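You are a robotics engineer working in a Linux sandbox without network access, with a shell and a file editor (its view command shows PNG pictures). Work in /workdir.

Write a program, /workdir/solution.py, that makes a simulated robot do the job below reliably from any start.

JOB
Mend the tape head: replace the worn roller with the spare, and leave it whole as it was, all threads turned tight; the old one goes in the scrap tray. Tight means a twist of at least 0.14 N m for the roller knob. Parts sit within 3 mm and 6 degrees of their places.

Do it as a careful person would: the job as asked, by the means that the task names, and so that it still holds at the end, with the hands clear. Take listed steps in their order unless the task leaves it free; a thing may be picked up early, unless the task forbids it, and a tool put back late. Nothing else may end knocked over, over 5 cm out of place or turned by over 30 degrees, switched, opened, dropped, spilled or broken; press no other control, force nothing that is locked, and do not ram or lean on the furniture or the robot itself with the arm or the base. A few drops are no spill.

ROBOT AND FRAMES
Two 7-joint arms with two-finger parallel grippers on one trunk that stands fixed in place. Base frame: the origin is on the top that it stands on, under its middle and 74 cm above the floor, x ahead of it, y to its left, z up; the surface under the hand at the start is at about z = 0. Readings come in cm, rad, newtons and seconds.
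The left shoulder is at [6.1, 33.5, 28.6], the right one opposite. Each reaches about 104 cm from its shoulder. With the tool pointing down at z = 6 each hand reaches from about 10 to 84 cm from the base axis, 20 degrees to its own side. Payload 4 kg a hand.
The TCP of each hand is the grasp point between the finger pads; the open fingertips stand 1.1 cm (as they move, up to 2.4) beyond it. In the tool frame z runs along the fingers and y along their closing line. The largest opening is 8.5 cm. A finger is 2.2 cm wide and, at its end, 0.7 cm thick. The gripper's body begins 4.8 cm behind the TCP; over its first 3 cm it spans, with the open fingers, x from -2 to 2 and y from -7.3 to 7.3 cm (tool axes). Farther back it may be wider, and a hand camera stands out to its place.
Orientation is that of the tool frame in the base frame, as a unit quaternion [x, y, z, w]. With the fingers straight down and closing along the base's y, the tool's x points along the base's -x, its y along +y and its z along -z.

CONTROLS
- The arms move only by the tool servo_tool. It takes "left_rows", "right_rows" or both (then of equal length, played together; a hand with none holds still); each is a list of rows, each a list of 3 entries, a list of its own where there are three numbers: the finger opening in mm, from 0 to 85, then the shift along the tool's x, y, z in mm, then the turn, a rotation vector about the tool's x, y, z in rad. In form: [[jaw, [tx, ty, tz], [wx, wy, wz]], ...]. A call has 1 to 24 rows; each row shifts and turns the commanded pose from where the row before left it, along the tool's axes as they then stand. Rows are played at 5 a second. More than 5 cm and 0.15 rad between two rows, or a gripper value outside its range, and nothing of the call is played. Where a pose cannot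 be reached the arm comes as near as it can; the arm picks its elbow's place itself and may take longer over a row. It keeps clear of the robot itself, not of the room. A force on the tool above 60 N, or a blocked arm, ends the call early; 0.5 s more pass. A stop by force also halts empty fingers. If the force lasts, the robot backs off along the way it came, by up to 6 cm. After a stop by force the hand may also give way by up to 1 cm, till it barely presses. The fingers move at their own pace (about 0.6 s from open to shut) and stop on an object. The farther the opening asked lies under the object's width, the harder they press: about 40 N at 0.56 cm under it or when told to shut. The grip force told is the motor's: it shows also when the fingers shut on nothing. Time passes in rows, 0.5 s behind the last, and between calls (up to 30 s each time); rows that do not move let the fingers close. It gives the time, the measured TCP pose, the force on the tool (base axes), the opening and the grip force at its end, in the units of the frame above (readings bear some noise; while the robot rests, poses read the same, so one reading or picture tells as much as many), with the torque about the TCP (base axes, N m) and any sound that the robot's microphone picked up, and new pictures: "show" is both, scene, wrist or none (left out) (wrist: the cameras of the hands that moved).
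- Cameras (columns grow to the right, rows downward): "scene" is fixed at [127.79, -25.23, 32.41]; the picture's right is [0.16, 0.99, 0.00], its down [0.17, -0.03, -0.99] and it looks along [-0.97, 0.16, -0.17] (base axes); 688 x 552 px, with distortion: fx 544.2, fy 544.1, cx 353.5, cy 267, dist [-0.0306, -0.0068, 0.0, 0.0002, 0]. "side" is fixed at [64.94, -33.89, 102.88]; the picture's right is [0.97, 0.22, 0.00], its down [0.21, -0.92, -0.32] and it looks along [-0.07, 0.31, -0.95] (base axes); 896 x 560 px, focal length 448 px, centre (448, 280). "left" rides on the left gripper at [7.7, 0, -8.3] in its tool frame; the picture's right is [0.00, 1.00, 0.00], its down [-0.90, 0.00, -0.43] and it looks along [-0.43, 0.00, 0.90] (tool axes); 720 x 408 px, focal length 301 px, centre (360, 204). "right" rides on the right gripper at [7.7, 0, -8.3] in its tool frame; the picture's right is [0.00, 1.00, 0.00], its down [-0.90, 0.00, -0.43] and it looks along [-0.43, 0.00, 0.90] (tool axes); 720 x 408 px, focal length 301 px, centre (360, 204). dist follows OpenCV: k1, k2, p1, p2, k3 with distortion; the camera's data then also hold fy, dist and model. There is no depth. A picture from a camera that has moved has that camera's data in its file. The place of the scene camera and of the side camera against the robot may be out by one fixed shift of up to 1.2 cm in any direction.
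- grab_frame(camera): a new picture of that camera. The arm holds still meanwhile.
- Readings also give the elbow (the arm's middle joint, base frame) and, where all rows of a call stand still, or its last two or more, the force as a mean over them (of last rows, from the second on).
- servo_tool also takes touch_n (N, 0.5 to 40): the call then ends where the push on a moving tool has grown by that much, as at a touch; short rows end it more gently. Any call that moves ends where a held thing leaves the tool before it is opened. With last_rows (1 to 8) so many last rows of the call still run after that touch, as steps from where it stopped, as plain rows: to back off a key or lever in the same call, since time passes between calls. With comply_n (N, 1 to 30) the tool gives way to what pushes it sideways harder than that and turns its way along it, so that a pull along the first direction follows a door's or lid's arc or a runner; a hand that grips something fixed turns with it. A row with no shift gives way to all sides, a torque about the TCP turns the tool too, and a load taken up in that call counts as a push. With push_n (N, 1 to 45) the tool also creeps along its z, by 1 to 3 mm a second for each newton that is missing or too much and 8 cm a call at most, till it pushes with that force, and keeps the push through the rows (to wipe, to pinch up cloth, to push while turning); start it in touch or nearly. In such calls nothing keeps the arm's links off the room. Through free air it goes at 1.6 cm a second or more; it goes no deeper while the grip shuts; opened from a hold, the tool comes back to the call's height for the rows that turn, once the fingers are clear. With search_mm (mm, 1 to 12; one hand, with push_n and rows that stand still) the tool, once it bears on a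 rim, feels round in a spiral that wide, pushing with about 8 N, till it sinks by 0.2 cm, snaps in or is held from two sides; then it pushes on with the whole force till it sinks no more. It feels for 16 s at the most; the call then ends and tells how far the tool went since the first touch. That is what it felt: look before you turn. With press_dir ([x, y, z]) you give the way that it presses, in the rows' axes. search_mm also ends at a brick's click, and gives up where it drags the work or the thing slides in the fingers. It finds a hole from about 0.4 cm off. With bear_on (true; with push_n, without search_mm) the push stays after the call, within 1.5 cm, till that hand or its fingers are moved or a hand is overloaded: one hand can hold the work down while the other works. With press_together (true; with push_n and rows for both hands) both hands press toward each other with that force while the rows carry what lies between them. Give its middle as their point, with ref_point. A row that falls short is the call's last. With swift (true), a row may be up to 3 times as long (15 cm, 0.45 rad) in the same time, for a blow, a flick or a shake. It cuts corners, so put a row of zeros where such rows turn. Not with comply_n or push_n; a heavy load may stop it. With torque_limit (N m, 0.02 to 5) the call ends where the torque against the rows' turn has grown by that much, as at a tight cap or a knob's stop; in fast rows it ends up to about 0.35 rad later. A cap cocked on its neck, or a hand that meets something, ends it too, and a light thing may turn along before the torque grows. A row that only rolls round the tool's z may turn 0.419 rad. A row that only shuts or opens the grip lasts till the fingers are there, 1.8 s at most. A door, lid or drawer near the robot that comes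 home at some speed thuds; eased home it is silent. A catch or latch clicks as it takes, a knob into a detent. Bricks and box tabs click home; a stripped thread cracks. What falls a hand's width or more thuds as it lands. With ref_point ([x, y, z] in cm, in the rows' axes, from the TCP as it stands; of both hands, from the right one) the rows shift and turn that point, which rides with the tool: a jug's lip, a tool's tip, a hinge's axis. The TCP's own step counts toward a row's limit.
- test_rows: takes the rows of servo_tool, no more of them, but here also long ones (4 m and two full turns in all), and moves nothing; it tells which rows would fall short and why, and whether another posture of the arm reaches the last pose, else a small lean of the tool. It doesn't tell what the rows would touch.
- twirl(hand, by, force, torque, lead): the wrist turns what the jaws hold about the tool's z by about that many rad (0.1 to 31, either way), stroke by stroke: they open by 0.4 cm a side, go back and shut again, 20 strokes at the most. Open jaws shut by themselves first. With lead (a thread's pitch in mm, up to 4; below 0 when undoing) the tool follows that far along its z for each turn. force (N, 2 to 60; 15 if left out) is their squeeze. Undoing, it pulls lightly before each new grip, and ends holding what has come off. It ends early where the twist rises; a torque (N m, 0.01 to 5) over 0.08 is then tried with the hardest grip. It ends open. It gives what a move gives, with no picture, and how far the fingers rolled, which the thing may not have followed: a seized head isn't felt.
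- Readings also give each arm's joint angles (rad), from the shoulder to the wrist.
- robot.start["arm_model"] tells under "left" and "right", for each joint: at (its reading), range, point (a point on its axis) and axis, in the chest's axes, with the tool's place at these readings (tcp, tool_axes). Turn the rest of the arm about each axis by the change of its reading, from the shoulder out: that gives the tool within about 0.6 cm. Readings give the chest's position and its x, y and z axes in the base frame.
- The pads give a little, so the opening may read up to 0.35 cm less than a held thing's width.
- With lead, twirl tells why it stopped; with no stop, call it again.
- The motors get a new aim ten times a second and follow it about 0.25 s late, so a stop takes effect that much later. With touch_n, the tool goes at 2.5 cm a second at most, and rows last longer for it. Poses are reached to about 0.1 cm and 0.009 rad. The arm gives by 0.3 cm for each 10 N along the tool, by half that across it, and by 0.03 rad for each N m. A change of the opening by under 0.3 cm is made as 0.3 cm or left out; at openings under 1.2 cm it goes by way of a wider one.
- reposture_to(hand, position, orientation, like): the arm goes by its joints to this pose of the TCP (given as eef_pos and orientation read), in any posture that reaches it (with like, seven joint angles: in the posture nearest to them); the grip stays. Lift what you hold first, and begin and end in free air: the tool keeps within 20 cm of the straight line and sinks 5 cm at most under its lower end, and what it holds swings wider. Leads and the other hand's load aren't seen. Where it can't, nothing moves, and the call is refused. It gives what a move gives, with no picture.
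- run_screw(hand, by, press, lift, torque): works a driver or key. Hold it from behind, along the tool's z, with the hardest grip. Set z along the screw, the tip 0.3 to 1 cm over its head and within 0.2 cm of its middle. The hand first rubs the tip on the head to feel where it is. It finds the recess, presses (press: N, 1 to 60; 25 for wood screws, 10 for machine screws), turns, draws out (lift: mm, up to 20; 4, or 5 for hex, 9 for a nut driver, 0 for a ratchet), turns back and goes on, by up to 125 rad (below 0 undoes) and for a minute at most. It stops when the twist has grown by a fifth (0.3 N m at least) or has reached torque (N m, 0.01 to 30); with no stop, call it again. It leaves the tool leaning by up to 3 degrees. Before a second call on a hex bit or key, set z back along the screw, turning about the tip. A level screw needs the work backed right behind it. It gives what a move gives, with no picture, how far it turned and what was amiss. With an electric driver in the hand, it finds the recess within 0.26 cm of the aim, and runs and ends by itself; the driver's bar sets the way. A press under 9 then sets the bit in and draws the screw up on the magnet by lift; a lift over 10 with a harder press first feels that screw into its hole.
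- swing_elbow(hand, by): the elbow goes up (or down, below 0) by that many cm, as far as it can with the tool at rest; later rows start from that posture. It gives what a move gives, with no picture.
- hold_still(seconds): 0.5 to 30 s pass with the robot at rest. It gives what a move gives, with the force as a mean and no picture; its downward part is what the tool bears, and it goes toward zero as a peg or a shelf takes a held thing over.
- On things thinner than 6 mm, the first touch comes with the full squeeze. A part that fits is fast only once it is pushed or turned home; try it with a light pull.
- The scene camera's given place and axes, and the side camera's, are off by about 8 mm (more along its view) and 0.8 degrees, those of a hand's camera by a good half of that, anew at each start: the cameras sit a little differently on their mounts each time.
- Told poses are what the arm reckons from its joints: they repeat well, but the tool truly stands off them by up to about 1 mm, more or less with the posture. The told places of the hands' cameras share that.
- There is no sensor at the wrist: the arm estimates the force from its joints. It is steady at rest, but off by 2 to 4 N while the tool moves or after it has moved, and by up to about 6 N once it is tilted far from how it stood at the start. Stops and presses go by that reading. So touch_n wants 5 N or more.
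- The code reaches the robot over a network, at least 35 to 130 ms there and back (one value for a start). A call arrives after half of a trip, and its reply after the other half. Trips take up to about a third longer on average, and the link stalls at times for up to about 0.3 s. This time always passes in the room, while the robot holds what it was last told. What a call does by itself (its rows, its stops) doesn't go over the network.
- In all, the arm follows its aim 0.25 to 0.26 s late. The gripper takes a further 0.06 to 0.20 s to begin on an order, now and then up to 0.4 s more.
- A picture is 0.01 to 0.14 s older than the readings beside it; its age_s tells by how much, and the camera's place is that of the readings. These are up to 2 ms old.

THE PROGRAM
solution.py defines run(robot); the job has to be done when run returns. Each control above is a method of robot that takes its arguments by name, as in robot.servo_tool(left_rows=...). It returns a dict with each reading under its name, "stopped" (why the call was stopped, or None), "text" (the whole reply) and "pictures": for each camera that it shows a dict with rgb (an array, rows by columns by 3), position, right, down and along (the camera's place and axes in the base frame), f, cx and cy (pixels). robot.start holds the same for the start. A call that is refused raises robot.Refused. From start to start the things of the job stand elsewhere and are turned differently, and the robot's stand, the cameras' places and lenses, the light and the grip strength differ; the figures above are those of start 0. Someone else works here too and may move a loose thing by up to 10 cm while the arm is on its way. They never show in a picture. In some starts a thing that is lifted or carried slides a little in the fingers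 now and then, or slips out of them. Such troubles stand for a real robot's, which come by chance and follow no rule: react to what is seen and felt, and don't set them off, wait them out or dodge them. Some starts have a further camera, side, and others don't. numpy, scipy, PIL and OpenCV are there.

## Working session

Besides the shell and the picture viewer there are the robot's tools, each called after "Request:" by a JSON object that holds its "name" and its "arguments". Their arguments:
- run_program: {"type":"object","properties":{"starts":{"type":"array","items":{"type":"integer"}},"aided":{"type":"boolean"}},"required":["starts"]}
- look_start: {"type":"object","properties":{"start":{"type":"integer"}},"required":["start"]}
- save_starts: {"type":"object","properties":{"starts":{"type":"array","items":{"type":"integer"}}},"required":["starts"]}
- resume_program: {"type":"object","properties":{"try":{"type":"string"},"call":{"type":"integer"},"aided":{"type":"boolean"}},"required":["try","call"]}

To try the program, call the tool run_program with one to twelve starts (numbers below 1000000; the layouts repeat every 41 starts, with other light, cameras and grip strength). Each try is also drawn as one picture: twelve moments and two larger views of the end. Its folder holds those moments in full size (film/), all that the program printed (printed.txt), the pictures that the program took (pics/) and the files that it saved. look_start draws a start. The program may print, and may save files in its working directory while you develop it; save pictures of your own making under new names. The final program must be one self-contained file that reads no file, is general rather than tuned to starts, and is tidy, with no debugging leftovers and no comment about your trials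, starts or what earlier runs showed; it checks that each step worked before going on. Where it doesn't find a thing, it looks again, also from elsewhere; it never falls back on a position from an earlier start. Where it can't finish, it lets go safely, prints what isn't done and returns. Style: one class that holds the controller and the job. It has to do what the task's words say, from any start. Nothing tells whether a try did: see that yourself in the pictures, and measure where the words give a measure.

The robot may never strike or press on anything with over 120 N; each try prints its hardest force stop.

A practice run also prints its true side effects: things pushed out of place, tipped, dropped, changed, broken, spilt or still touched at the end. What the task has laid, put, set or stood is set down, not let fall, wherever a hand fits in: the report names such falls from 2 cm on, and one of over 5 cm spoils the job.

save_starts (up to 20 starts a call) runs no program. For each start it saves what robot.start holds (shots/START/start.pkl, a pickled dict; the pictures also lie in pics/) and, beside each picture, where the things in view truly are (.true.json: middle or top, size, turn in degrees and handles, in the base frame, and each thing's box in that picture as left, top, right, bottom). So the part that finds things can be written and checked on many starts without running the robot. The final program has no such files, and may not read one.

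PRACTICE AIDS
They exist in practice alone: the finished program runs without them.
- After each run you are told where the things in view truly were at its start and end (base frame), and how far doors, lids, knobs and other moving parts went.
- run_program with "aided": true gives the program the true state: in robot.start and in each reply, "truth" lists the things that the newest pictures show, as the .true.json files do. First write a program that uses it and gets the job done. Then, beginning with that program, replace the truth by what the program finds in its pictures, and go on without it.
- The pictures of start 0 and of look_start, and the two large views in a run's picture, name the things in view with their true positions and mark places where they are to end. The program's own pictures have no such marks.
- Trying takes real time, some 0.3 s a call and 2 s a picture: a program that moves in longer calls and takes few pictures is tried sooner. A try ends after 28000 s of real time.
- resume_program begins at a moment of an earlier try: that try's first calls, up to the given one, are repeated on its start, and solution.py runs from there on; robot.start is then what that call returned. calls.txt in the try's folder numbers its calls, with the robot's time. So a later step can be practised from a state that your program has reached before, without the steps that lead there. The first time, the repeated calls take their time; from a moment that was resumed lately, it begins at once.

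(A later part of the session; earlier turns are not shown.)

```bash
        print(f"The knob held a twist of {twist:.2f} N m.")

    def start_thread(self):
        """Sets the knob on the stud and turns it till a light pull shows that the thread has caught."""
        self.fetch("knob", 0.1)
        self.travel(self.level(self.axle, 13.0), 1.5, 0.0)
        self.align(STUD_TOP + 0.4)
        self.lower_to(STUD_TOP - 1.0, 5)
        self.play([0.2] * 15, push_n=4)
        if not self.move(self.pose()[0] + 0.6 * UP, step=0.1, touch_n=7) or not self.holding():
            raise RuntimeError("the thread has not caught")
        self.set_jaw(self.opening("knob"))
        self.held, self.places["knob"] = None, self.axle

    def snug_knob(self):
        """Turns the knob against its stop in small steps and returns the twist that it bore."""
        self.straddle_knob()
        self.squeeze("knob")
        twists = []
        while len(twists) < 30 and self.grips("knob") and (len(twists) < 4 or np.mean(twists[-4:]) < 2.5 * TIGHT):
            self.play([0.03])
            twists.append(self.reading[self.hand + "_torque"][2])
        self.set_jaw(self.opening("knob"))
        return max((np.mean(twists[k:k + 4]) for k in range(len(twists) - 3)), default=0.0)

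    def straddle_knob(self):
        """Brings the open fingers round the knob on the axle."""
        place = self.level(self.axle, KNOB_TOP + PARTS["knob"].grip)
        if np.linalg.norm(self.pose()[0] - place) > 1.5:
            stance = SimpleNamespace(place=place, turn=0.0, lean=0.0)
            self.reach(stance, self.opening("knob"))
        self.set_jaw(self.opening("knob"))
        self.travel(place, 0.0, 0.0, heights=(0,))
        self.settle(place, self.attitude(place, 0.0, 0.0))

    def withdraw(self):
        if self.holding():
            self.set_aside(self.pose()[0])
        self.back_off()
        self.travel(self.lookout(41, 0.0), 0.0, 0.0)

    def on_axle(self, pose):
        return np.linalg.norm((pose.top - self.axle)[:2]) < 0.35 and pose.axis[2] > np.cos(0.15)

    def seated(self, pose):
        return self.on_axle(pose) and abs(pose.top[2] - PARTS["spare"].length - SEAT) < 0.3

    def in_tray(self, pose):
        offset = np.abs((pose.top - pose.axis * PARTS["worn roller"].length / 2 - self.tray.centre) @ self.tray.axes)
        return offset[0] < TRAY_LENGTH / 2 - 1 and offset[1] < TRAY_WIDTH / 2 - 1 and offset[2] < 3.5

    # ---------------------------------------------------------------- picking up and setting down

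    def fetch(self, name, most_lean):
        """Takes a part so that it is upright while the hand leans by no more than most_lean."""
        for _ in range(6):
            if not self.holding():
                self.pick(name)
            if abs(self.upright_lean()) <= most_lean:
                return
            self.set_aside(self.pose()[0])
        raise RuntimeError(f"the {name} cannot be taken upright")

    def pick(self, name):
        """Takes a loose part, standing or fallen, and looks again on the way in case it has moved."""
        part = PARTS[name]
        for _ in range(5):
            pose = self.locate(name)
            stance = self.grasp_stance(name, pose)
            self.set_jaw(self.opening(name))
            self.travel(stance.place + 6 * UP, stance.turn, stance.lean)
            if pose.ringed and self.drift(name, pose) > 0.4:
                continue
            if self.move(stance.place, step=0.5, touch_n=8):
                self.move(stance.place + 6 * UP)
                continue
            self.settle(stance.place, self.attitude(stance.place, stance.turn, stance.lean))
            if pose.ringed and self.drift(name, pose) > 0.4:
                self.move(stance.place + 6 * UP)
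                continue
            self.set_jaw(10 * part.width + 5)
            self.set_jaw(10 * part.width - 2)
            self.carry(name, pose.top, pose.axis)
            self.move(stance.place + 0.6 * UP, step=0.3)
            self.squeeze(name)
            self.move(stance.place + 3 * UP, step=1.0)
            self.measure_load()
            return
        raise RuntimeError(f"the fingers do not get round the {name}")

    def grasp_stance(self, name, pose):
        """A stance whose fingers close across the part's axis."""
        part = PARTS[name]
        ignore = dict(ignore=name, axle=not self.on_axle(pose))
        tip = np.arccos(np.clip(pose.axis[2], -1, 1))
        if tip < 0.2:
            return self.stance(pose.top + part.grip * UP, self.opening(name), depth=0.6 + part.grip if name == "knob" else 0.0, **ignore)
        place = pose.top - pose.axis * (0.6 if name == "knob" else part.length / 2)
        heading = self.wrap(np.arctan2(pose.axis[1], pose.axis[0]) - self.bearing(place))
        if tip > np.pi - 0.2:
            return self.stance(place, self.opening(name), lean=-0.6, depth=1.0, **ignore)
        if name == "worn roller":
            return self.stance(place, self.opening(name), turns=(heading, self.wrap(heading + np.pi)), depth=1.0, **ignore)
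        options = [(heading, max(-tip, -0.6)), (self.wrap(heading + np.pi), min(tip, 1.0))]
        stances = [self.stance(place, self.opening(name), turns=(turn,), lean=lean, depth=1.0, needed=False, **ignore)
                   for turn, lean in options]
        return max(stances, key=lambda stance: stance.score)

    def drift(self, name, pose):
        """How far a standing part is from where it was seen."""
        view = self.look()
        ring = self.find_ring([view], name, pose.top)
        return np.linalg.norm(self.cast(view, self.project(view, ring.top), pose.top[2]) - pose.top) if ring else np.inf

    def reach(self, stance, opening):
        self.set_jaw(opening)
        self.travel(stance.place + 5 * UP, stance.turn, stance.lean)
        if self.move(stance.place, step=0.5, touch_n=8):
            raise RuntimeError("the fingers meet something")
        self.settle(stance.place, self.attitude(stance.place, stance.turn, stance.lean))

    def set_aside(self, near):
        """Sets the held part down, upright if the hand can lean that far, on the nearest free mat."""
        lean = np.clip(self.upright_lean(), -0.6, 1.15)
        cells = CELLS[::2, ::2][cv2.distanceTransform(self.mat, cv2.DIST_L2, 5)[::2, ::2] > 6]
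        things = self.obstacles()
        room = (np.linalg.norm(cells[:, None] - things[:, :2], axis=2) - things[:, 2]).min(1)
        reach = np.linalg.norm(cells - self.shoulder()[:2], axis=1)
        cells = cells[(room > 8) & (reach > 32) & (reach < 65)]
        for cell in cells[np.argsort(np.linalg.norm(cells - near[:2], axis=1))]:
            spot = np.r_[cell, 0]
            if self.stance(spot + 3.5 * UP, leans=(lean,), lean=lean, load=False, needed=False).score > 0.9:
                return self.put_down(spot, 0.0, (lean,))
        raise RuntimeError("there is no free place on the mat")

    def put_down(self, spot, floor, leans):
        name = self.held.name
        part = PARTS[name]
        stance = self.stance(self.level(spot, floor + 3.5), self.opening(name), leans=leans,
                             lean=np.clip(self.upright_lean(), -0.6, 1.15), load=False)
        axes = self.attitude(stance.place, stance.turn, stance.lean)
        middle = axes @ (self.held.top - self.held.axis * part.length / 2)
        self.travel(self.level(spot - middle, floor + 9), stance.turn, stance.lean)
        self.measure_load()
        if not self.lower_to(floor - 1.5, 5):
            raise RuntimeError(f"the {name} does not touch down")
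        self.measure_load()
        if self.load_bottom() > floor + 1.2:
            raise RuntimeError(f"something is under the {name}")
        self.release()

    def align(self, height):
        """Holds the part upright with its foot over the axle, going by how it really sits in the fingers."""
        name = self.held.name
        for _ in range(6):
            if not self.measure_load():
                raise RuntimeError(f"the {name} is not seen in the fingers")
            tcp, axes = self.pose()
            top, axis = self.load_pose()
            righting = np.cross(axis, UP)
            if np.linalg.norm(righting) < (0.06 if name == "knob" else 0.015):
                righting, axis = np.zeros(3), UP
            foot = top - axis * PARTS[name].length
            goal = self.level(self.axle, height)
            if not righting.any() and np.linalg.norm((goal - foot)[:2]) < 0.04 and abs(height - foot[2]) < 0.2:
                return
            if np.linalg.norm((goal - foot)[:2]) > 0.5:
                goal[2] = max(height + 0.8, foot[2])
            righted = Rotation.from_rotvec(righting).as_matrix()
            self.move(goal + righted @ (tcp - foot), righted @ axes, step=1.0)

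    def lower_to(self, height, force, **options):
        """Lowers the held part's bottom to a height; tells whether it touched something on the way."""
        touched = self.move(self.pose()[0] + (height - self.load_bottom()) * UP, step=0.2, touch_n=force, **options)
        self.check_load()
        return touched

    def release(self):
        name = self.held.name
        top, axis = self.load_pose()
        self.set_jaw(10 * PARTS[name].width + 4)
        self.set_jaw(self.opening(name))
        self.held, self.places[name] = None, top - axis * PARTS[name].length / 2
        self.move(self.pose()[0] + 6 * UP, step=1.5)

    def back_off(self):
        """Frees the hand after a mishap; it keeps a loose part, and lets go of anything else."""
        self.act("hold_still", seconds=1.0)
        if not self.holding():
            self.set_jaw(min(max(10 * self.gap() + 14, 45), OPEN_MM))
        tcp = self.pose()[0]
        if tcp[2] < HOVER and self.move(self.level(tcp, HOVER), step=0.5, touch_n=15) and self.holding():
            self.release()

    # ---------------------------------------------------------------- the part in the fingers

    def opening(self, name):
        return 10 * PARTS[name].width + 16

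    def squeeze(self, name):
        self.set_jaw(10 * PARTS[name].width - 8)

    def gap(self):
        return self.reading[self.hand + "_finger_gap"]

    def grips(self, name):
        return -0.45 < self.gap() - PARTS[name].width < 0.6 and self.reading[self.hand + "_finger_force"] > 5

    def carry(self, name, top, axis):
        """Notes a part's pose in the tool frame."""
        tcp, axes = self.pose()
        self.held = SimpleNamespace(name=name, top=(top - tcp) @ axes, axis=axis @ axes)
        self.places.pop(name, None)

    def holding(self):
        """Whether a part is still held; one that has slipped out is taken to be under the hand."""
        if self.held and not self.grips(self.held.name):
            self.places[self.held.name] = self.level(self.pose()[0], 2.0)
            self.held = None
        return self.held is not None

    def check_load(self):
        if not self.holding():
            raise RuntimeError("the part is no longer in the fingers")

    def load_pose(self):
        tcp, axes = self.pose()
        return tcp + axes @ self.held.top, axes @ self.held.axis

    def load_bottom(self):
        return self.outline(self.held.name, *self.load_pose())[:, 2].min()

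    def upright_lean(self):
        """The lean of the hand at which the held part stands upright."""
        return np.arctan2(self.held.axis[0], -self.held.axis[2])

    def measure_load(self):
        self.check_load()
        name = self.held.name
        ring = self.find_ring([self.look()], name, *self.load_pose(), foot=name == "spare")
        if ring and np.linalg.norm(ring.top - self.pose()[0]) < 4:
            self.carry(name, ring.top, ring.axis)
            return True
        return False

    # ---------------------------------------------------------------- finding things

    def locate(self, name):
        """A loose part's pose: looked for where it was last seen, then from further and further away."""
        for guess in self.guesses(name):
            pose = self.inspect(name, guess)
            if pose:
                self.places[name] = pose.top - pose.axis * PARTS[name].length / 2
                return pose
        raise RuntimeError(f"the {name} is nowhere to be seen")

    def guesses(self, name):
        yield self.places[name]
        yield from self.sightings(self.look(), name)
        for view in self.scan((0.0, 0.8, -0.8)):
            yield from self.sightings(view, name)

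    def inspect(self, name, guess):
        """Measures a part from both sides: by its ring if it stands, else by its outline."""
        part = PARTS[name]
        bearing = self.bearing(guess)
        along, across = np.array([np.cos(bearing), np.sin(bearing), 0]), np.array([-np.sin(bearing), np.cos(bearing), 0])
        self.set_jaw(OPEN_MM)
        views = []
        for shift in (4 * across, -4 * across, -7 * along):
            if self.hover(guess + shift, needed=False):
                views.append(self.look())
            if len(views) == 2:
                ring = self.find_ring(views, name, self.level(guess, max(guess[2], 0) + part.length / 2))
                if ring and ring.axis[2] > np.cos(0.2):
                    self.ring_radius[name] = ring.radius
                    return SimpleNamespace(top=ring.top, axis=UP, ringed=True)
        return self.fit_outline(views, name, guess)

    def locate_tray(self):
        for _ in range(4):
            centre = self.tray.centre
            self.hover(centre, HOVER + 3)
            self.check_load()
            tray = self.find_tray([self.look()]) or next(
                filter(None, (self.find_tray([view]) for view in self.scan((0.0, 0.8, -0.8)))), None)
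            if not tray:
                break
            self.tray = tray
            if np.linalg.norm(tray.centre - centre) < 2.5:
                return
        raise RuntimeError("the tray is not found")

    def find_head(self, views):
        """Two knobs the right way apart, with the red arms and the hub behind and a brown roller under the first."""
        knobs = [patch.place for view in views for patch in self.patches(view, "knob", KNOB_TOP - 0.3)]
        best, best_score = None, 4
        for first, second in permutations(knobs, 2):
            if abs(np.linalg.norm(second - first) - ROLLER_SPACING) < 1.5:
                pair = self.level(first, 0), self.level(second, 0)
                score = 0
                for view in views:
                    toward = self.level(view.at - first, 0)
                    flank = self.level(first, 4.5) + 2 * toward / np.linalg.norm(toward)
                    marks = [("red", self.on_head(point, *pair)) for point in RED_ARMS]
                    marks += [("dark", self.on_head(HUB, *pair)), ("worn roller", flank),
                              ("knob", first), ("knob", second)]
                    hits = sum(self.sample(view, colour, point) for colour, point in marks)
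                    score += hits if hits >= 3 else 0
                if score > best_score:
                    best, best_score = pair, score
        return best

    def find_tray(self, views):
        """The tray-sized rectangle that covers the most red and the least mat."""
        cells = self.level(CELLS, TRAY_RIM / 2)
        red, mat = (np.float32(np.any([self.sample(view, colour, cells) for view in views], 0)) for colour in ("red", "mat"))
        offsets = np.stack(np.meshgrid(*[np.arange(-12, 13)] * 2, indexing="ij"), -1)
        best, best_score = None, 0.35 * TRAY_LENGTH * TRAY_WIDTH
        for heading in np.linspace(0, np.pi, 24, endpoint=False):
            axes = Rotation.from_rotvec(heading * UP).as_matrix()
            beyond = (np.abs(offsets @ axes[:2, :2]) - (TRAY_LENGTH / 2, TRAY_WIDTH / 2)).max(-1)
            inside = np.float32(np.clip(0.5 - beyond, 0, 1))
            score = cv2.filter2D(red - mat * (1 - red), -1, inside) - cv2.filter2D(red, -1, (beyond < 2) - inside)
            if score.max() > best_score:
                best_score = score.max()
                best = SimpleNamespace(centre=self.level(CELLS[score == best_score][0], 0), axes=axes)
        return best

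    def map_table(self, views):
        """Notes where the mat is bare, and fences off the leaflet: the broad pale patch that hides it."""
        cells = self.level(CELLS, 0)
        mat, pale = (np.uint8(np.any([self.sample(view, colour, cells) for view in views], 0)) for colour in ("mat", "pale"))
        outlines, _ = cv2.findContours(cv2.morphologyEx(mat, cv2.MORPH_OPEN, np.ones((5, 5))),
                                       cv2.RETR_EXTERNAL, cv2.CHAIN_APPROX_SIMPLE)
        table = cv2.fillConvexPoly(np.zeros_like(mat), cv2.convexHull(max(outlines, key=cv2.contourArea)), 1)
        self.mat = mat & table
        hidden = pale & table & (1 - mat)
        core = cv2.morphologyEx(hidden, cv2.MORPH_OPEN, cv2.getStructuringElement(cv2.MORPH_ELLIPSE, (13, 13)))
        leaflet = hidden & cv2.dilate(core, np.ones((5, 5))) > 0
        plate = np.linalg.norm(cells - self.on_head((ROLLER_SPACING / 2, 5, 0)), axis=2) < 14.5
        self.fixtures += [(x, y, 1.0, LEAFLET_HEIGHT) for x, y in CELLS[::2, ::2][(leaflet & ~plate)[::2, ::2]]]

    def sightings(self, view, name):
        """Places of the patches that may be this part on the mat, and not a print of it or the other knob."""
        return [patch.place for patch in self.patches(view, name, PARTS[name].length / 2) if patch.mat_around > 0.15]

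    def patches(self, view, name, height):
        """The patches of a part's colour that are about its size if they lie at this height."""
        count, labels, stats, centres = cv2.connectedComponentsWithStats(view.masks[name])
        found = []
        for label in range(1, count):
            place = self.cast(view, centres[label], height)
            depth = (place - view.at) @ view.axes[:, 2]
            width = np.sqrt(stats[label, cv2.CC_STAT_AREA] * 4 / np.pi) * depth / view.f
            other_knob = "knob" in self.places and np.linalg.norm(
                self.cast(view, centres[label], KNOB_TOP - 0.3)[:2] - self.wiper[:2]) < 1.5 and name == "knob"
            if 0.55 < width / PARTS[name].width < 2.2 and depth < 110 and not other_knob:
                patch = np.uint8(labels == label)
                around = cv2.dilate(patch, np.ones((11, 11))) > cv2.dilate(patch, np.ones((5, 5)))
                found.append(SimpleNamespace(place=place, pixels=np.argwhere(patch)[:, ::-1],
                                             mat_around=view.masks["mat"][around].mean()))
        return found

    def find_ring(self, views, name, top, axis=UP, foot=False):
        """Fits the ring on a part's top, and with foot also a roller's lower rim, near the given pose."""
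        part, radius = PARTS[name], self.ring_radius[name]
        holes = [self.find_hole(view, name, top) for view in views]
        if any(hole is None for hole in holes):
            return None
        if len(views) > 1:
            top = least_squares(lambda point: np.ravel([self.project(view, point) - hole[0]
                                                        for view, hole in zip(views, holes)]), top).x
        else:
            view, (pixel, size) = views[0], holes[0]
            top = self.cast(view, pixel, top[2])
            rim = self.project(view, top + radius * self.spokes(axis, AROUND))
            top = view.at + (top - view.at) * np.sqrt(cv2.contourArea(np.float32(rim)) / size)

        def unpack(x):
            return x[:3], Rotation.from_rotvec(x[3:5] @ self.spokes(axis, np.array([0, np.pi / 2]))).apply(axis), x[5]

        def misfit(x, edges):
            centre, normal, size = unpack(x)
            errors = [[(size - radius) / 2]]
            for view, depth, rim, rays in edges:
                middle = centre - depth * normal - view.at
                hits = rays * (middle @ normal / (rays @ normal))[:, None]
                errors.append(np.linalg.norm(hits - middle, axis=1) - (rim or size))
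            return np.concatenate(errors)

        x = np.r_[top, 0, 0, radius]
        for stage in range(4):
            centre, normal, size = unpack(x)
            spokes = self.spokes(normal, AROUND)
            edges = [(view, 0, None, self.edge_rays(view, centre, size * spokes, part.blend)) for view in views]
            if foot and stage >= 2:
                toward = views[0].at - centre
                near = spokes[np.argsort(spokes @ toward)[-15:]] * part.width / 2
                edges.append((views[0], part.length, part.width / 2,
                              self.edge_rays(views[0], centre - part.length * normal, near, (1, 0, -1))))
            fit = least_squares(misfit, x, args=(edges,), loss="cauchy", f_scale=0.02)
            x = fit.x
        centre, normal, size = unpack(x)
        if np.median(np.abs(fit.fun)) > 0.03 or abs(size / part.ring - 1) > 0.12 or len(fit.fun) < 20 * len(views):
            return None
        return SimpleNamespace(top=centre, axis=normal, radius=size)

    def find_hole(self, view, name, top):
        """Centre and area, in pixels, of the ring-sized hole in the part's colour that is nearest to top."""
        outlines, nesting = cv2.findContours(view.masks[name], cv2.RETR_CCOMP, cv2.CHAIN_APPROX_NONE)
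        expected = self.project(view, top)
        scale = view.f / ((top - view.at) @ view.axes[:, 2])
        holes = []
        for outline, links in zip(outlines, nesting[0] if outlines else ()):
            area = cv2.contourArea(outline)
            if links[3] >= 0 and 0.3 < area / (np.pi * (scale * PARTS[name].ring) ** 2) < 3:
                moments = cv2.moments(outline)
                holes.append((np.array([moments["m10"], moments["m01"]]) / moments["m00"], area))
        hole = min(holes, key=lambda hole: np.linalg.norm(hole[0] - expected), default=None)
        return hole if hole and np.linalg.norm(hole[0] - expected) < 5 * scale else None

    def edge_rays(self, view, centre, spokes, blend):
        """Rays to where the blend of colours falls off near the end of each spoke."""
        steps = np.linspace(0.65, 1.35, 41)
        pixels = np.float32(self.project(view, centre + spokes[:, None] * steps[:, None]))
        profiles = cv2.remap(view.rgb @ np.float32(blend), pixels[..., 0], pixels[..., 1], cv2.INTER_CUBIC,
                             borderMode=cv2.BORDER_REPLICATE)
        fall = -gaussian_filter1d(profiles, 2, axis=1, order=1, mode="nearest")
        strength = fall.max(1)
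        weights = np.clip(fall - 0.6 * strength[:, None], 1e-9, None)
        rays = centre + spokes * (weights @ steps / weights.sum(1))[:, None] - view.at
        return rays[strength >= 0.4 * np.percentile(strength, 75)]

    def fit_outline(self, views, name, guess):
        """The pose at which the part's outline matches its patch in every view."""
        part = PARTS[name]
        directions = np.stack([np.cos(AROUND[::3]), np.sin(AROUND[::3])])
        extents = []
        for view in views:
            patch = min(self.patches(view, name, guess[2]), key=lambda p: np.linalg.norm(p.place - guess), default=None)
            if patch and np.linalg.norm(patch.place - guess) < 7:
                extents.append((view, (patch.pixels @ directions).max(0), patch.place))
        if len(extents) < 2:
            return None

        def unpack(x):
            axis = Rotation.from_euler("ZY", x[3:]).apply(UP)
            return x[:3] + axis * part.length / 2, axis

        def misfit(x):
            points = self.outline(name, *unpack(x))
            return np.ravel([(self.project(view, points) @ directions).max(0) - extent for view, extent, _ in extents])

        middle = np.mean([place for *_, place in extents], 0)
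        fit = min((least_squares(misfit, np.r_[middle, heading, tip], loss="soft_l1", max_nfev=30)
                   for heading in AROUND[::12] for tip in (0.3, 1.5, 2.8)), key=lambda fit: fit.cost)
        if np.median(np.abs(fit.fun)) > 2.5:
            return None
        top, axis = unpack(fit.x)
        if name != "knob" and axis[2] < 0:
            top, axis = top - axis * part.length, -axis
        return SimpleNamespace(top=top, axis=axis, ringed=False)

    # ---------------------------------------------------------------- the camera

    def look(self):
        picture = self.robot.grab_frame(camera=self.hand)["pictures"][self.hand]
        hue, sat, val = cv2.split(cv2.cvtColor(cv2.GaussianBlur(picture["rgb"], (0, 0), 0.8), cv2.COLOR_RGB2HSV))
        warm = (hue >= 7) & (hue <= 21)
        orange = warm & (((val > 150) & (sat > 115)) | ((val > 70) & (sat > 200)))
        masks = {"mat": (hue >= 96) & (hue <= 112) & (sat > 110) & (val > 35),
                 "red": ((hue <= 6) | (hue >= 172)) & (sat > 120) & (val > 70),
                 "pale": (sat < 110) & (val > 90),
                 "dark": (sat < 130) & (val < 130),
                 "knob": (hue >= 42) & (hue <= 85) & (sat > 80) & (val > 30),
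                 "spare": orange,
                 "worn roller": (hue >= 5) & (hue <= 20) & (sat > 90) & (val > 15) & (val < 160) & ~orange}
        view = SimpleNamespace(rgb=np.float32(picture["rgb"]), f=picture["f"],
                               centre=np.array([picture["cx"], picture["cy"]]),
                               masks={name: np.uint8(mask) for name, mask in masks.items()},
                               told_at=np.array(picture["position"]),
                               told_axes=np.array([picture["right"], picture["down"], picture["along"]]).T)
        return self.mounted(view, self.mount_error[self.hand])

    @staticmethod
    def mounted(view, error):
        """The view with its camera shifted and turned from the told pose by the mount's error."""
        return SimpleNamespace(**{**vars(view), "at": view.told_at + view.told_axes @ error[:3],
                                  "axes": view.told_axes @ Rotation.from_rotvec(error[3:]).as_matrix()})

    @staticmethod
    def project(view, points):
        local = (points - view.at) @ view.axes
        return view.centre + view.f * local[..., :2] / np.maximum(local[..., 2:], 1e-3)

    @staticmethod
    def cast(view, pixel, height):
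        ray = view.axes @ np.r_[(pixel - view.centre) / view.f, 1]
        return view.at + ray * (height - view.at[2]) / min(ray[2], -1e-3)

    def sample(self, view, colour, points):
        """Whether the points show in a colour."""
        mask = np.pad(view.masks[colour], 1)
        pixels = np.clip(np.round(self.project(view, points)) + 1, 0, np.array(mask.shape[::-1]) - 1).astype(int)
        return mask[pixels[..., 1], pixels[..., 0]] > 0

    def scan(self, turns):
        for turn in turns:
            for reach, bearing, lean in LOOKOUTS:
                self.travel(self.lookout(reach, bearing), turn, lean)
                yield self.look()

    # ---------------------------------------------------------------- geometry

    @staticmethod
    def level(points, height):
        """The points with their z set to a height."""
        return np.insert(np.asarray(points, float)[..., :2], 2, height, axis=-1)

    @staticmethod
    def wrap(angle):
        return (angle + np.pi) % (2 * np.pi) - np.pi

    @staticmethod
    def spokes(axis, angles):
        """Unit vectors square to an axis."""
        first = np.cross(axis, np.eye(3)[np.argmin(np.abs(axis))])
        first /= np.linalg.norm(first)
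        return np.outer(np.cos(angles), first) + np.outer(np.sin(angles), np.cross(axis, first))

    def outline(self, name, top, axis):
        spokes = self.spokes(axis, AROUND)
        return np.vstack([top - depth * axis + radius * spokes for depth, radius in PARTS[name].outline])

    def on_head(self, point, axle=None, wiper=None):
        """A point of the tape head in the base frame."""
        if axle is None:
            axle, wiper = self.axle, self.wiper
        along = (wiper - axle) / np.linalg.norm(wiper - axle)
        return axle + np.array(point) @ [along, np.cross(UP, along), UP]

    def shoulder(self, hand=None):
        joints = self.robot.start["arm_model"][hand or self.hand]["point"]
        return np.r_[joints[0][:2], joints[1][2]] + self.robot.start["chest position"]

    def bearing(self, place):
        offset = place - self.shoulder()
        return np.arctan2(offset[1], offset[0])

    def lookout(self, reach, inward):
        bearing = inward if self.hand == "right" else -inward
        return self.level(self.shoulder()[:2] + reach * np.array([np.cos(bearing), np.sin(bearing)]), HIGH)

    def attitude(self, place, turn, lean):
        """Tool axes. Unturned, the camera is on the side away from the shoulder; a lean swings the fingers to its side."""
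        return Rotation.from_euler("ZY", [self.bearing(place) + turn, -lean]).as_matrix() * (1, -1, -1)

    # ---------------------------------------------------------------- planning

    def obstacles(self, ignore=None, axle=True):
        things = list(self.fixtures)
        things += [(*place[:2], PARTS[name].width / 2 + 0.3, place[2] + PARTS[name].length / 2)
                   for name, place in self.places.items()
                   if name != ignore and np.linalg.norm((place - self.axle)[:2]) > 1]
        if axle and self.axle is not None:
            things.append((*self.axle[:2], 2.0, KNOB_TOP))
        if self.tray:
            spokes = self.spokes(UP, AROUND)
            rim = spokes / np.abs(spokes[:, :2]).max(1, keepdims=True) * (TRAY_LENGTH / 2, TRAY_WIDTH / 2, 0)
            things += [(x, y, 0.6, TRAY_RIM) for x, y, _ in self.tray.centre + rim @ self.tray.axes.T]
        return np.array(things)

    def arm(self, place, axes):
        """Elbow, wrist and strain (0 at ease, 1 or more past the joints' limits), with the elbow up."""
        shoulder, wrist = self.shoulder(), place - WRIST * axes[:, 2]
        span = np.linalg.norm(wrist - shoulder)
        line = (wrist - shoulder) / span
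        side = np.cross(UP, line)
        side /= np.linalg.norm(side)
        run = min((UPPER_ARM ** 2 - FOREARM ** 2 + span ** 2) / (2 * span), UPPER_ARM)
        elbow = shoulder + run * line + np.sqrt(UPPER_ARM ** 2 - run ** 2) * np.cross(line, side)
        forearm = (wrist - elbow) / np.linalg.norm(wrist - elbow)
        hinge = np.cross(forearm, axes[:, 2]) + 1e-3 * side
        hinge *= np.copysign(1 / np.linalg.norm(hinge), hinge @ side)
        bend, roll = np.arccos(np.clip([forearm @ axes[:, 2], -hinge @ axes[:, 1]], -1, 1))
        return elbow, wrist, max(0, (span - 70.5) / 2.8, (28.5 - span) / 3.5, (bend - 1.8) / 0.2, (roll - 2.3) / 0.3)

    def clearance(self, place, axes, opening, things, load):
        """The least distance of fingers, hand, forearm and load from the obstacles and the table."""
        spheres = [(x, side * (y + opening / 20), z, radius) for x, y, z, radius in FINGER for side in (1, -1)] + list(HAND)
        if load and self.held:
            part = PARTS[self.held.name]
            spheres.append((*(self.held.top - self.held.axis * part.length / 2), np.hypot(part.width, part.length) / 2))
        spheres = np.array(spheres)
        elbow, wrist, _ = self.arm(place, axes)
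        centres = np.vstack([place + spheres[:, :3] @ axes.T, np.linspace(wrist, elbow, 5)[1:]])
        radii = np.r_[spheres[:, 3], [4.5] * 4]
        aside = np.linalg.norm(centres[:, None, :2] - things[:, :2], axis=2) - things[:, 2]
        above = centres[:, 2:] - things[:, 3]
        gaps = np.where((aside > 0) & (above > 0), np.hypot(aside, above), np.maximum(aside, above)).min(1)
        return (np.minimum(gaps, centres[:, 2] + (radii < 1)) - radii).min()

    def stance(self, place, opening=None, turns=TURNS, leans=LEANS, lean=0.0, depth=0.0,
               ignore=None, axle=True, load=True, needed=True):
        """The turn and lean (near the one asked for) with the most room for the TCP depth short of a place."""
        things = self.obstacles(ignore, axle)
        best = SimpleNamespace(score=-np.inf)
        for tilt in sorted({lean, *leans} if len(leans) > 1 else leans, key=lambda tilt: abs(tilt - lean)):
            cost = abs(tilt - lean) + 0.4 * (abs(tilt - lean) > 0.01)
            if best.score > 1.2 - cost:
                break
            for turn in turns:
                tcp = place - depth * self.attitude(place, turn, tilt)[:, 2]
                tcp[2] = max(tcp[2], 0.4 + 2.1 * np.cos(tilt) + 1.1 * abs(np.sin(tilt)))
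                axes = self.attitude(tcp, turn, tilt)
                strain = max(self.arm(tcp, axes)[2], self.arm(self.level(tcp, max(tcp[2], HOVER)), axes)[2])
                if strain < 1:
                    room = self.clearance(tcp, axes, opening or self.jaw, things, load)
                    score = min(room, 1.2) + 2 * min(room, 0) - cost - strain - 0.08 * abs(turn)
                    if score > best.score:
                        best = SimpleNamespace(place=tcp, turn=turn, lean=tilt, room=room, score=score)
        if needed and (best.score == -np.inf or best.room < -0.6):
            raise RuntimeError(f"the hand cannot get to {np.round(place).tolist()}")
        return best

    def way(self, goal, turn, lean, height, reach):
        """Poses on an arc round the shoulder, at no less than a height, and by way of a reach if given."""
        tcp, axes = self.pose()
        shoulder = self.shoulder()
        ends = [[np.linalg.norm((place - shoulder)[:2]), self.bearing(place), max(place[2], height)] for place in (tcp, goal)]
        ends[0] += [self.wrap(np.arctan2(axes[0, 1], -axes[1, 1]) - ends[0][1]), np.arctan2(axes[2, 0], -axes[2, 2])]
        ends[1] += [turn, lean]
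        if reach:
            ends[1:1] = [[reach, *end[1:3], 0.0, 0.0] for end in ends]
        poses = []
        for first, last in zip(ends, ends[1:]):
            change = np.abs(np.subtract(last, first))
            length = np.linalg.norm(change[:3] * (1, max(first[0], last[0]), 1))
            count = int(max(length / 3, (change[1] + change[3] + change[4]) / 0.12)) + 2
            for radius, bearing, z, turned, leant in np.linspace(first, last, count):
                place = self.level(shoulder[:2] + radius * np.array([np.cos(bearing), np.sin(bearing)]), z)
                poses.append((place, self.attitude(place, turned, leant)))
        return poses

    # ---------------------------------------------------------------- moving

    def hover(self, place, height=HOVER, needed=True):
        stance = self.stance(self.level(place, height), needed=needed)
        if stance.score == -np.inf or stance.room < 0.5:
            return False
        self.travel(stance.place, stance.turn, stance.lean)
        return True

    def travel(self, goal, turn, lean, heights=(8, 13, 16, 24, 38)):
        """Goes up, across and down, by the lowest way that is clear."""
        things = self.obstacles()
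        best, best_room = None, -np.inf
        for reach, height in [(reach, height) for reach in (None, 46) for height in heights]:
            poses = self.way(goal, turn, lean, height, reach)
            room = min(self.clearance(*pose, self.jaw, things, True) for pose in poses)
            room = min(room, 2.0) - 5 * max(max(self.arm(*pose)[2] for pose in poses) - 1, 0)
            if room > best_room + 0.2:
                best, best_room = poses, room
            if best_room > 1.8 or len(heights) == 1:
                break
        poses = self.line(self.pose(), best[0], 2.0) + best[1:] + self.line(best[-1], (goal, best[-1][1]), 2.0)
        self.follow(poses)

    def unfold(self):
        """Brings the raised arm to its side, into the posture from which all later moves are planned."""
        place = self.lookout(38, -0.95)
        self.act("reposture_to", hand=self.hand, position=place.tolist(),
                 orientation=Rotation.from_matrix(self.attitude(place, 0.0, 0.0)).as_quat().tolist(),
                 like=[-0.95, 0.2, 0.0, 1.3, 0.0, 1.6, 0.0])

    @staticmethod
    def line(start, end, step):
        turn = Rotation.from_matrix(start[1].T @ end[1]).as_rotvec()
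        count = int(max(np.linalg.norm(end[0] - start[0]) / step, np.linalg.norm(turn) / 0.12)) + 1
        return [(start[0] + share * (end[0] - start[0]), start[1] @ Rotation.from_rotvec(share * turn).as_matrix())
                for share in np.arange(1, count + 1) / count]

    def move(self, place, axes=None, step=3.0, **options):
        """Goes in a straight line; with touch_n, tells whether a touch stopped it."""
        start = self.pose()
        return self.follow(self.line(start, (place, start[1] if axes is None else axes), step), **options)

    def settle(self, place, axes):
        for _ in range(3):
            if np.linalg.norm(self.pose()[0] - place) < 0.04:
                break
            self.move(place, axes)

    def follow(self, poses, **options):
        for first in range(0, len(poses), 24):
            tcp, axes = self.pose()
            rows = []
            for place, turned in poses[first:first + 24]:
                rows.append([self.jaw, (10 * (place - tcp) @ axes).tolist(),
                             Rotation.from_matrix(axes.T @ turned).as_rotvec().tolist()])
                tcp, axes = place, turned
            stopped = self.act("servo_tool", **{self.hand + "_rows": rows}, **options)
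            if stopped and "touch_n" in options:
                return True
            if stopped:
                raise RuntimeError(stopped)
            if np.linalg.norm(self.pose()[0] - tcp) > 1.5 or np.trace(axes.T @ self.pose()[1]) < 2.99:
                raise RuntimeError("the arm falls short")
        return False

    def play(self, rolls, **options):
        """Rows that stay in place and roll about the tool's z."""
        self.act("servo_tool", **{self.hand + "_rows": [[self.jaw, [0, 0, 0], [0, 0, roll]] for roll in rolls]}, **options)

    def set_jaw(self, opening):
        if opening != self.jaw or abs(10 * self.gap() - opening) > 3:
            self.jaw = float(opening)
            self.play([0.0, 0.0])

    def act(self, control, **arguments):
        self.reading = getattr(self.robot, control)(**arguments)
        return self.reading["stopped"]

    def pose(self):
        return (np.array(self.reading[self.hand + "_eef_pos"]),
                Rotation.from_quat(self.reading[self.hand + "_orientation"]).as_matrix())


def run(robot):
    TapeHeadRepair(robot).run()
E
cat > dev/spy.py <<'E'


import sys as _sys, pickle as _pk, traceback as _tb, builtins as _bi
_LOG = open('log.txt', 'w')
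def _log(*a):
    _bi.print(*a, file=_LOG); _LOG.flush()
def print(*a):
    _log('##', *a); _bi.print(str(a[0])[:90])
def _r(v, n=2):
    if isinstance(v, SimpleNamespace): return {k: _r(x, n) for k, x in vars(v).items() if k not in ('axes',)}
    if isinstance(v, (np.ndarray, list, tuple)):
        try: return np.round(np.array(v, float), n).tolist()
        except Exception: return [_r(x, n) for x in v]
    return round(float(v), n) if isinstance(v, (float, np.floating)) else v
def _stack():
    f = _sys._getframe(2); out = []
    while f:
        if 'self' in f.f_locals and isinstance(f.f_locals['self'], TapeHeadRepair) and f.f_code.co_name not in ('act', 'follow', 'attempt', 'run', 'w', '<genexpr>', 'play'): out.append(f.f_code.co_name)
        f = f.f_back
    return '>'.join(out[::-1])
class Spy:
    def __init__(s, r): s.r = r; s.start = r.start; s.Refused = r.Refused; s.n = 0; s.job = None
    def __getattr__(s, name):
        def call(**kw):
            s.n += 1; st = _stack()
            try: o = getattr(s.r, name)(**kw)
            except s.Refused as e: _log(s.n, st, name, 'REFUSED', e); raise
            h = s.job.hand
            if name == 'grab_frame':
                p = dict(o['pictures'][h]); tr = [(t['name'][:6], t['centre'], t.get('tilt'), t.get('yaw')) for t in o.get('truth') or [] if 'centre' in t and t['name'][:4] in ('roll', 'spar', 'worn') and (s.job.wiper is None or np.hypot(*(np.array(t['centre'])-s.job.wiper)[:2]) > 1.5)]
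                p['rgb'] = cv2.imencode('.png', p['rgb'])[1]
                _pk.dump({'pic': p, 'pose': s.job.pose(), 'truth': o.get('truth'), 'hand': h, 'mount': s.job.mount_error[h], 'stack': st}, open(f'v{s.n:03d}.pkl', 'wb'))
                _log(s.n, st, str(tr).replace(', ', ',').replace("'", ''))
            else:
                k = {a: (len(b) if a.endswith('rows') else b) for a, b in kw.items() if a not in ('hand', 'position', 'orientation', 'like', 'press_dir')}
                ex = ' | '.join(l for l in o['text'].split('\n') if not l.startswith(('left', 'right', 'chest', 't:', 'stopped')))[:200]
                q = o[h+'_joint angles']
                _log(s.n, st, name[:5], *[f'{a[:5]}={b}' for a, b in k.items()], f"t{o['t']:.0f} p{o[h+'_eef_pos']} F{o[h+'_wrist_force']} Tz{o[h+'_torque'][2]} g{o[h+'_finger_gap']}/{o[h+'_finger_force']} q{_r([q[2], q[4], q[5], q[6]], 1)}".replace(', ', ','), ('STOP ' + o['stopped'][:70]) if o['stopped'] else '', ex)
            return o
        return call
def _wrap(name):
    f = getattr(TapeHeadRepair, name)
    def w(self, *a, **k):
        v = f(self, *a, **k)
        if v is not None or name in ('find_ring', 'fit_outline'):
            if name != 'stance' or k.get('needed', True) or 'depth' in k: _log('     ', name, str(_r(v)).replace(', ', ',').replace("'", ''))
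        return v
    w.__name__ = name
    setattr(TapeHeadRepair, name, w)
for _n in ('find_ring', 'fit_outline', 'stance', 'find_head', 'find_tray', 'drift', 'snug_knob'): _wrap(_n)
def run(robot):
    s = Spy(robot); s.job = TapeHeadRepair(s)
    try: (globals().get('dev_run') or TapeHeadRepair.run)(s.job)
    except Exception: _log(_tb.format_exc()); _bi.print(_tb.format_exc()[-500:])
    _log('axle', _r(s.job.axle), 'mount', _r(s.job.mount_error[s.job.hand], 3), s.job.ring_radius)
    _pk.dump({k: v for k, v in vars(s.job).items() if k not in ('robot', 'reading')}, open('state.pk', 'wb'))
E
cat > mk.sh <<'E'
#!/bin/sh
cd /workdir
if [ "$1" = dev ]; then cat main.py dev/spy.py $2 > solution.py; else cp main.py solution.py; fi
python3 -m py_compile solution.py
E
chmod +x mk.sh; ./mk.sh dev
python3 - <<'E'
import pickle,sys,numpy as np
sys.path.insert(0,'dev'); from kin import *
st=pickle.load(open('shots/0/start.pkl','rb'))
for h in('left','right'):
    k=Kin(st,h); p,R,P,A=k.fk(np.array([-0.95, 0.2, 0.0, 1.3, 0.0, 1.6, 0.0])); print(h,p.round(1),R.round(2).tolist())
E
```

```text
left [29.9 66.3 41.1] [[0.58, 0.81, 0.02], [0.81, -0.58, 0.03], [0.04, 0.0, -1.0]]
right [ 29.9 -66.3  41.1] [[0.58, -0.81, 0.02], [-0.81, -0.58, -0.03], [0.04, 0.0, -1.0]]
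```

Request:
{"name": "run_program", "arguments": {"starts": [0,1,13,19,5,37], "aided": true}}

```text
start 0: the program ran to its end; ended at 225 s after 95 calls; force stops 0; side effects: none; picture: runs/013_start0/film.png
truly, at the start (base frame, cm): spare middle [59.8, -21.2, 2.5], turned 30.0 degrees; wiping roller middle [58.5, -9.0, 4.3], turned 0.0 degrees; roller knob middle [41.5, -9.0, 7.8], turned 0.0 degrees; roller knob middle [58.5, -9.0, 7.8], turned 0.0 degrees; worn roller middle [41.5, -9.0, 4.3], turned 0.0 degrees; scrap tray top [19.8, 1.0, 0.4], turned 29.0 degrees; tape head leaflet middle [53.6, 25.3, 13.3], turned 11.0 degrees; scrap tray middle [19.8, 1.0, 1.5], turned 29.0 degrees
truly, at the end (base frame, cm): spare middle [59.8, -21.2, 2.5], turned 30.0 degrees; wiping roller middle [58.5, -9.0, 4.3], turned 0.0 degrees; roller knob middle [41.5, -9.0, 8.0], turned 25.0 degrees; roller knob middle [58.5, -9.0, 7.8], turned 0.0 degrees; worn roller middle [41.5, -9.0, 4.3], turned 0.0 degrees; scrap tray top [19.8, 1.0, 0.4], turned 29.0 degrees; scrap tray middle [19.8, 1.0, 1.5], turned 29.0 degrees; tape head leaflet middle [53.6, 25.3, 13.3], turned 11.0 degrees
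unscrew_knob: the arm falls short
unscrew_knob: the arm falls short
unscrew_knob: the arm falls short
unscrew_knob: the arm falls short
unscrew_knob: the arm falls short
unscrew_knob: the arm falls short
Not done: unscrew the knob; set the knob aside; put the worn roller in the tray; fit the s
withdraw: the arm falls short
withdraw: the arm falls short
withdraw: the arm falls short
withdraw: the arm falls short
withdraw: the arm falls short
withdraw: the arm falls short

start 1: the program ran to its end; ended at 220 s after 94 calls; force stops 0; side effects: none; picture: runs/013_start1/film.png
truly, at the start (base frame, cm): spare middle [65.7, -19.8, 2.5], turned -148.0 degrees; wiping roller middle [63.5, -9.0, 4.3], turned 0.0 degrees; roller knob middle [46.5, -9.0, 7.8], turned 0.0 degrees; roller knob middle [63.5, -9.0, 7.8], turned 0.0 degrees; worn roller middle [46.5, -9.0, 4.3], turned 0.0 degrees; scrap tray top [25.5, 0.7, 0.4], turned 29.0 degrees; tape head leaflet middle [60.4, 19.3, 13.3], turned -3.0 degrees; scrap tray middle [25.5, 0.7, 1.5], turned 29.0 degrees
truly, at the end (base frame, cm): spare middle [65.7, -19.8, 2.5], turned -148.0 degrees; wiping roller middle [63.5, -9.0, 4.3], turned 0.0 degrees; roller knob middle [46.5, -9.0, 8.0], turned 25.0 degrees; roller knob middle [63.5, -9.0, 7.8], turned 0.0 degrees; worn roller middle [46.5, -9.0, 4.3], turned 0.0 degrees; scrap tray top [25.5, 0.7, 0.4], turned 29.0 degrees; scrap tray middle [25.5, 0.7, 1.5], turned 29.0 degrees; tape head leaflet middle [60.4, 19.3, 13.3], turned -3.0 degrees
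unscrew_knob: the arm falls short
unscrew_knob: the arm falls short
unscrew_knob: the arm falls short
unscrew_knob: the arm falls short
unscrew_knob: the arm falls short
unscrew_knob: the arm falls short
Not done: unscrew the knob; set the knob aside; put the worn roller in the tray; fit the s
withdraw: the arm falls short
withdraw: the arm falls short
withdraw: the arm falls short
withdraw: the arm falls short
withdraw: the arm falls short
withdraw: the arm falls short

start 13: the program ran to its end; ended at 614 s after 297 calls; force stops 0; side effects: none; picture: runs/013_start13/film.png
truly, at the start (base frame, cm): spare middle [45.3, 8.9, 2.5], turned 15.0 degrees; wiping roller middle [51.5, 9.0, 4.3], turned -180.0 degrees; roller knob middle [68.5, 9.0, 7.8], turned 180.0 degrees; roller knob middle [51.5, 9.0, 7.8], turned 180.0 degrees; worn roller middle [68.5, 9.0, 4.3], turned 180.0 degrees; scrap tray top [88.5, -1.7, 0.4], turned 172.0 degrees; tape head leaflet middle [67.7, -27.2, 13.3], turned 167.0 degrees
truly, at the end (base frame, cm): spare middle [68.6, 9.0, 4.3], turned 26.0 degrees; wiping roller middle [51.5, 9.0, 4.3], turned -180.0 degrees; roller knob middle [60.9, 16.0, 0.9], turned 20.0 degrees; roller knob middle [51.5, 9.0, 7.8], turned 180.0 degrees; worn roller middle [89.2, -2.1, 2.9], turned 144.0 degrees; scrap tray top [88.5, -1.7, 0.4], turned 172.0 degrees
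fit_knob: the part is no longer in the fingers
fit_knob: the part is no longer in the fingers
fit_knob: the part is no longer in the fingers
fit_knob: the part is no longer in the fingers
fit_knob: the part is no longer in the fingers
fit_knob: the part is no longer in the fingers
Not done: screw the knob tight.

start 19: the program ran to its end; ended at 226 s after 95 calls; force stops 0; side effects: none; picture: runs/013_start19/film.png
truly, at the start (base frame, cm): spare middle [7.7, -11.0, 2.5], turned -47.0 degrees; wiping roller middle [21.0, -8.5, 4.3], turned -90.0 degrees; roller knob middle [21.0, 8.5, 7.8], turned -90.0 degrees; roller knob middle [21.0, -8.5, 7.8], turned -90.0 degrees; worn roller middle [21.0, 8.5, 4.3], turned -90.0 degrees; scrap tray top [22.7, 26.4, 0.4], turned -92.0 degrees; tape head leaflet middle [50.6, -6.0, 13.3], turned -105.0 degrees; scrap tray middle [22.7, 26.4, 1.5], turned -92.0 degrees
truly, at the end (base frame, cm): spare middle [7.7, -11.0, 2.5], turned -47.0 degrees; wiping roller middle [21.0, -8.5, 4.3], turned -90.0 degrees; roller knob middle [21.0, 8.5, 8.0], turned -68.0 degrees; roller knob middle [21.0, -8.5, 7.8], turned -90.0 degrees; worn roller middle [21.0, 8.5, 4.3], turned -90.0 degrees; scrap tray top [22.7, 26.4, 0.4], turned -92.0 degrees; scrap tray middle [22.7, 26.4, 1.5], turned -92.0 degrees; tape head leaflet middle [50.6, -6.0, 13.3], turned -105.0 degrees
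unscrew_knob: the arm falls short
unscrew_knob: the arm falls short
unscrew_knob: the arm falls short
unscrew_knob: the arm falls short
unscrew_knob: the arm falls short
unscrew_knob: the arm falls short
Not done: unscrew the knob; set the knob aside; put the worn roller in the tray; fit the s
withdraw: the arm falls short
withdraw: the arm falls short
withdraw: the arm falls short
withdraw: the arm falls short
withdraw: the arm falls short
withdraw: the arm falls short

start 5: the program ran to its end; ended at 217 s after 87 calls; force stops 0; side effects: none; picture: runs/013_start5/film.png
truly, at the start (base frame, cm): spare middle [88.7, -10.3, 2.5], turned 98.0 degrees; wiping roller middle [63.5, -14.0, 4.3], turned 0.0 degrees; roller knob middle [46.5, -14.0, 7.8], turned 0.0 degrees; roller knob middle [63.5, -14.0, 7.8], turned 0.0 degrees; worn roller middle [46.5, -14.0, 4.3], turned 0.0 degrees; scrap tray top [28.2, -7.4, 0.4], turned -22.0 degrees; tape head leaflet middle [54.6, 18.5, 13.3], turned 15.0 degrees; scrap tray middle [28.2, -7.4, 1.5], turned -22.0 degrees
truly, at the end (base frame, cm): spare middle [88.7, -10.3, 2.5], turned 98.0 degrees; wiping roller middle [63.5, -14.0, 4.3], turned 0.0 degrees; roller knob middle [46.5, -14.0, 8.0], turned 25.0 degrees; roller knob middle [63.5, -14.0, 7.8], turned 0.0 degrees; worn roller middle [46.5, -14.0, 4.3], turned 0.0 degrees; scrap tray top [28.2, -7.4, 0.4], turned -22.0 degrees; scrap tray middle [28.2, -7.4, 1.5], turned -22.0 degrees; tape head leaflet middle [54.6, 18.5, 13.3], turned 15.0 degrees
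unscrew_knob: the arm falls short
unscrew_knob: the arm falls short
unscrew_knob: the arm falls short
unscrew_knob: the arm falls short
unscrew_knob: the arm falls short
unscrew_knob: the arm falls short
Not done: unscrew the knob; set the knob aside; put the worn roller in the tray; fit the s
withdraw: the arm falls short
withdraw: the arm falls short
withdraw: the arm falls short
withdraw: the arm falls short
withdraw: the arm falls short
withdraw: the arm falls short

start 37: the program ran to its end; ended at 225 s after 90 calls; force stops 0; side effects: none; picture: runs/013_start37/film.png
truly, at the start (base frame, cm): spare middle [55.5, -21.0, 2.5], turned -7.0 degrees; wiping roller middle [68.5, -14.0, 4.3], turned 0.0 degrees; roller knob middle [51.5, -14.0, 7.8], turned 0.0 degrees; roller knob middle [68.5, -14.0, 7.8], turned 0.0 degrees; worn roller middle [51.5, -14.0, 4.3], turned 0.0 degrees; scrap tray top [36.3, -2.2, 0.4], turned 19.0 degrees; scrap tray middle [36.3, -2.2, 1.5], turned 19.0 degrees; tape head leaflet middle [71.8, 21.4, 13.3], turned -2.0 degrees
truly, at the end (base frame, cm): spare middle [55.5, -21.0, 2.5], turned -7.0 degrees; wiping roller middle [68.5, -14.0, 4.3], turned 0.0 degrees; roller knob middle [51.5, -14.0, 8.0], turned 30.0 degrees; roller knob middle [68.5, -14.0, 7.8], turned 0.0 degrees; worn roller middle [51.5, -14.0, 4.3], turned 0.0 degrees; scrap tray top [36.3, -2.2, 0.4], turned 19.0 degrees; scrap tray middle [36.3, -2.2, 1.5], turned 19.0 degrees; tape head leaflet middle [71.8, 21.4, 13.3], turned -2.0 degrees
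unscrew_knob: the arm falls short
unscrew_knob: the arm falls short
unscrew_knob: the arm falls short
unscrew_knob: the arm falls short
unscrew_knob: the arm falls short
unscrew_knob: the arm falls short
Not done: unscrew the knob; set the knob aside; put the worn roller in the tray; fit the s
withdraw: the arm falls short
withdraw: the arm falls short
withdraw: the arm falls short
withdraw: the arm falls short
withdraw: the arm falls short
withdraw: the arm falls short
```

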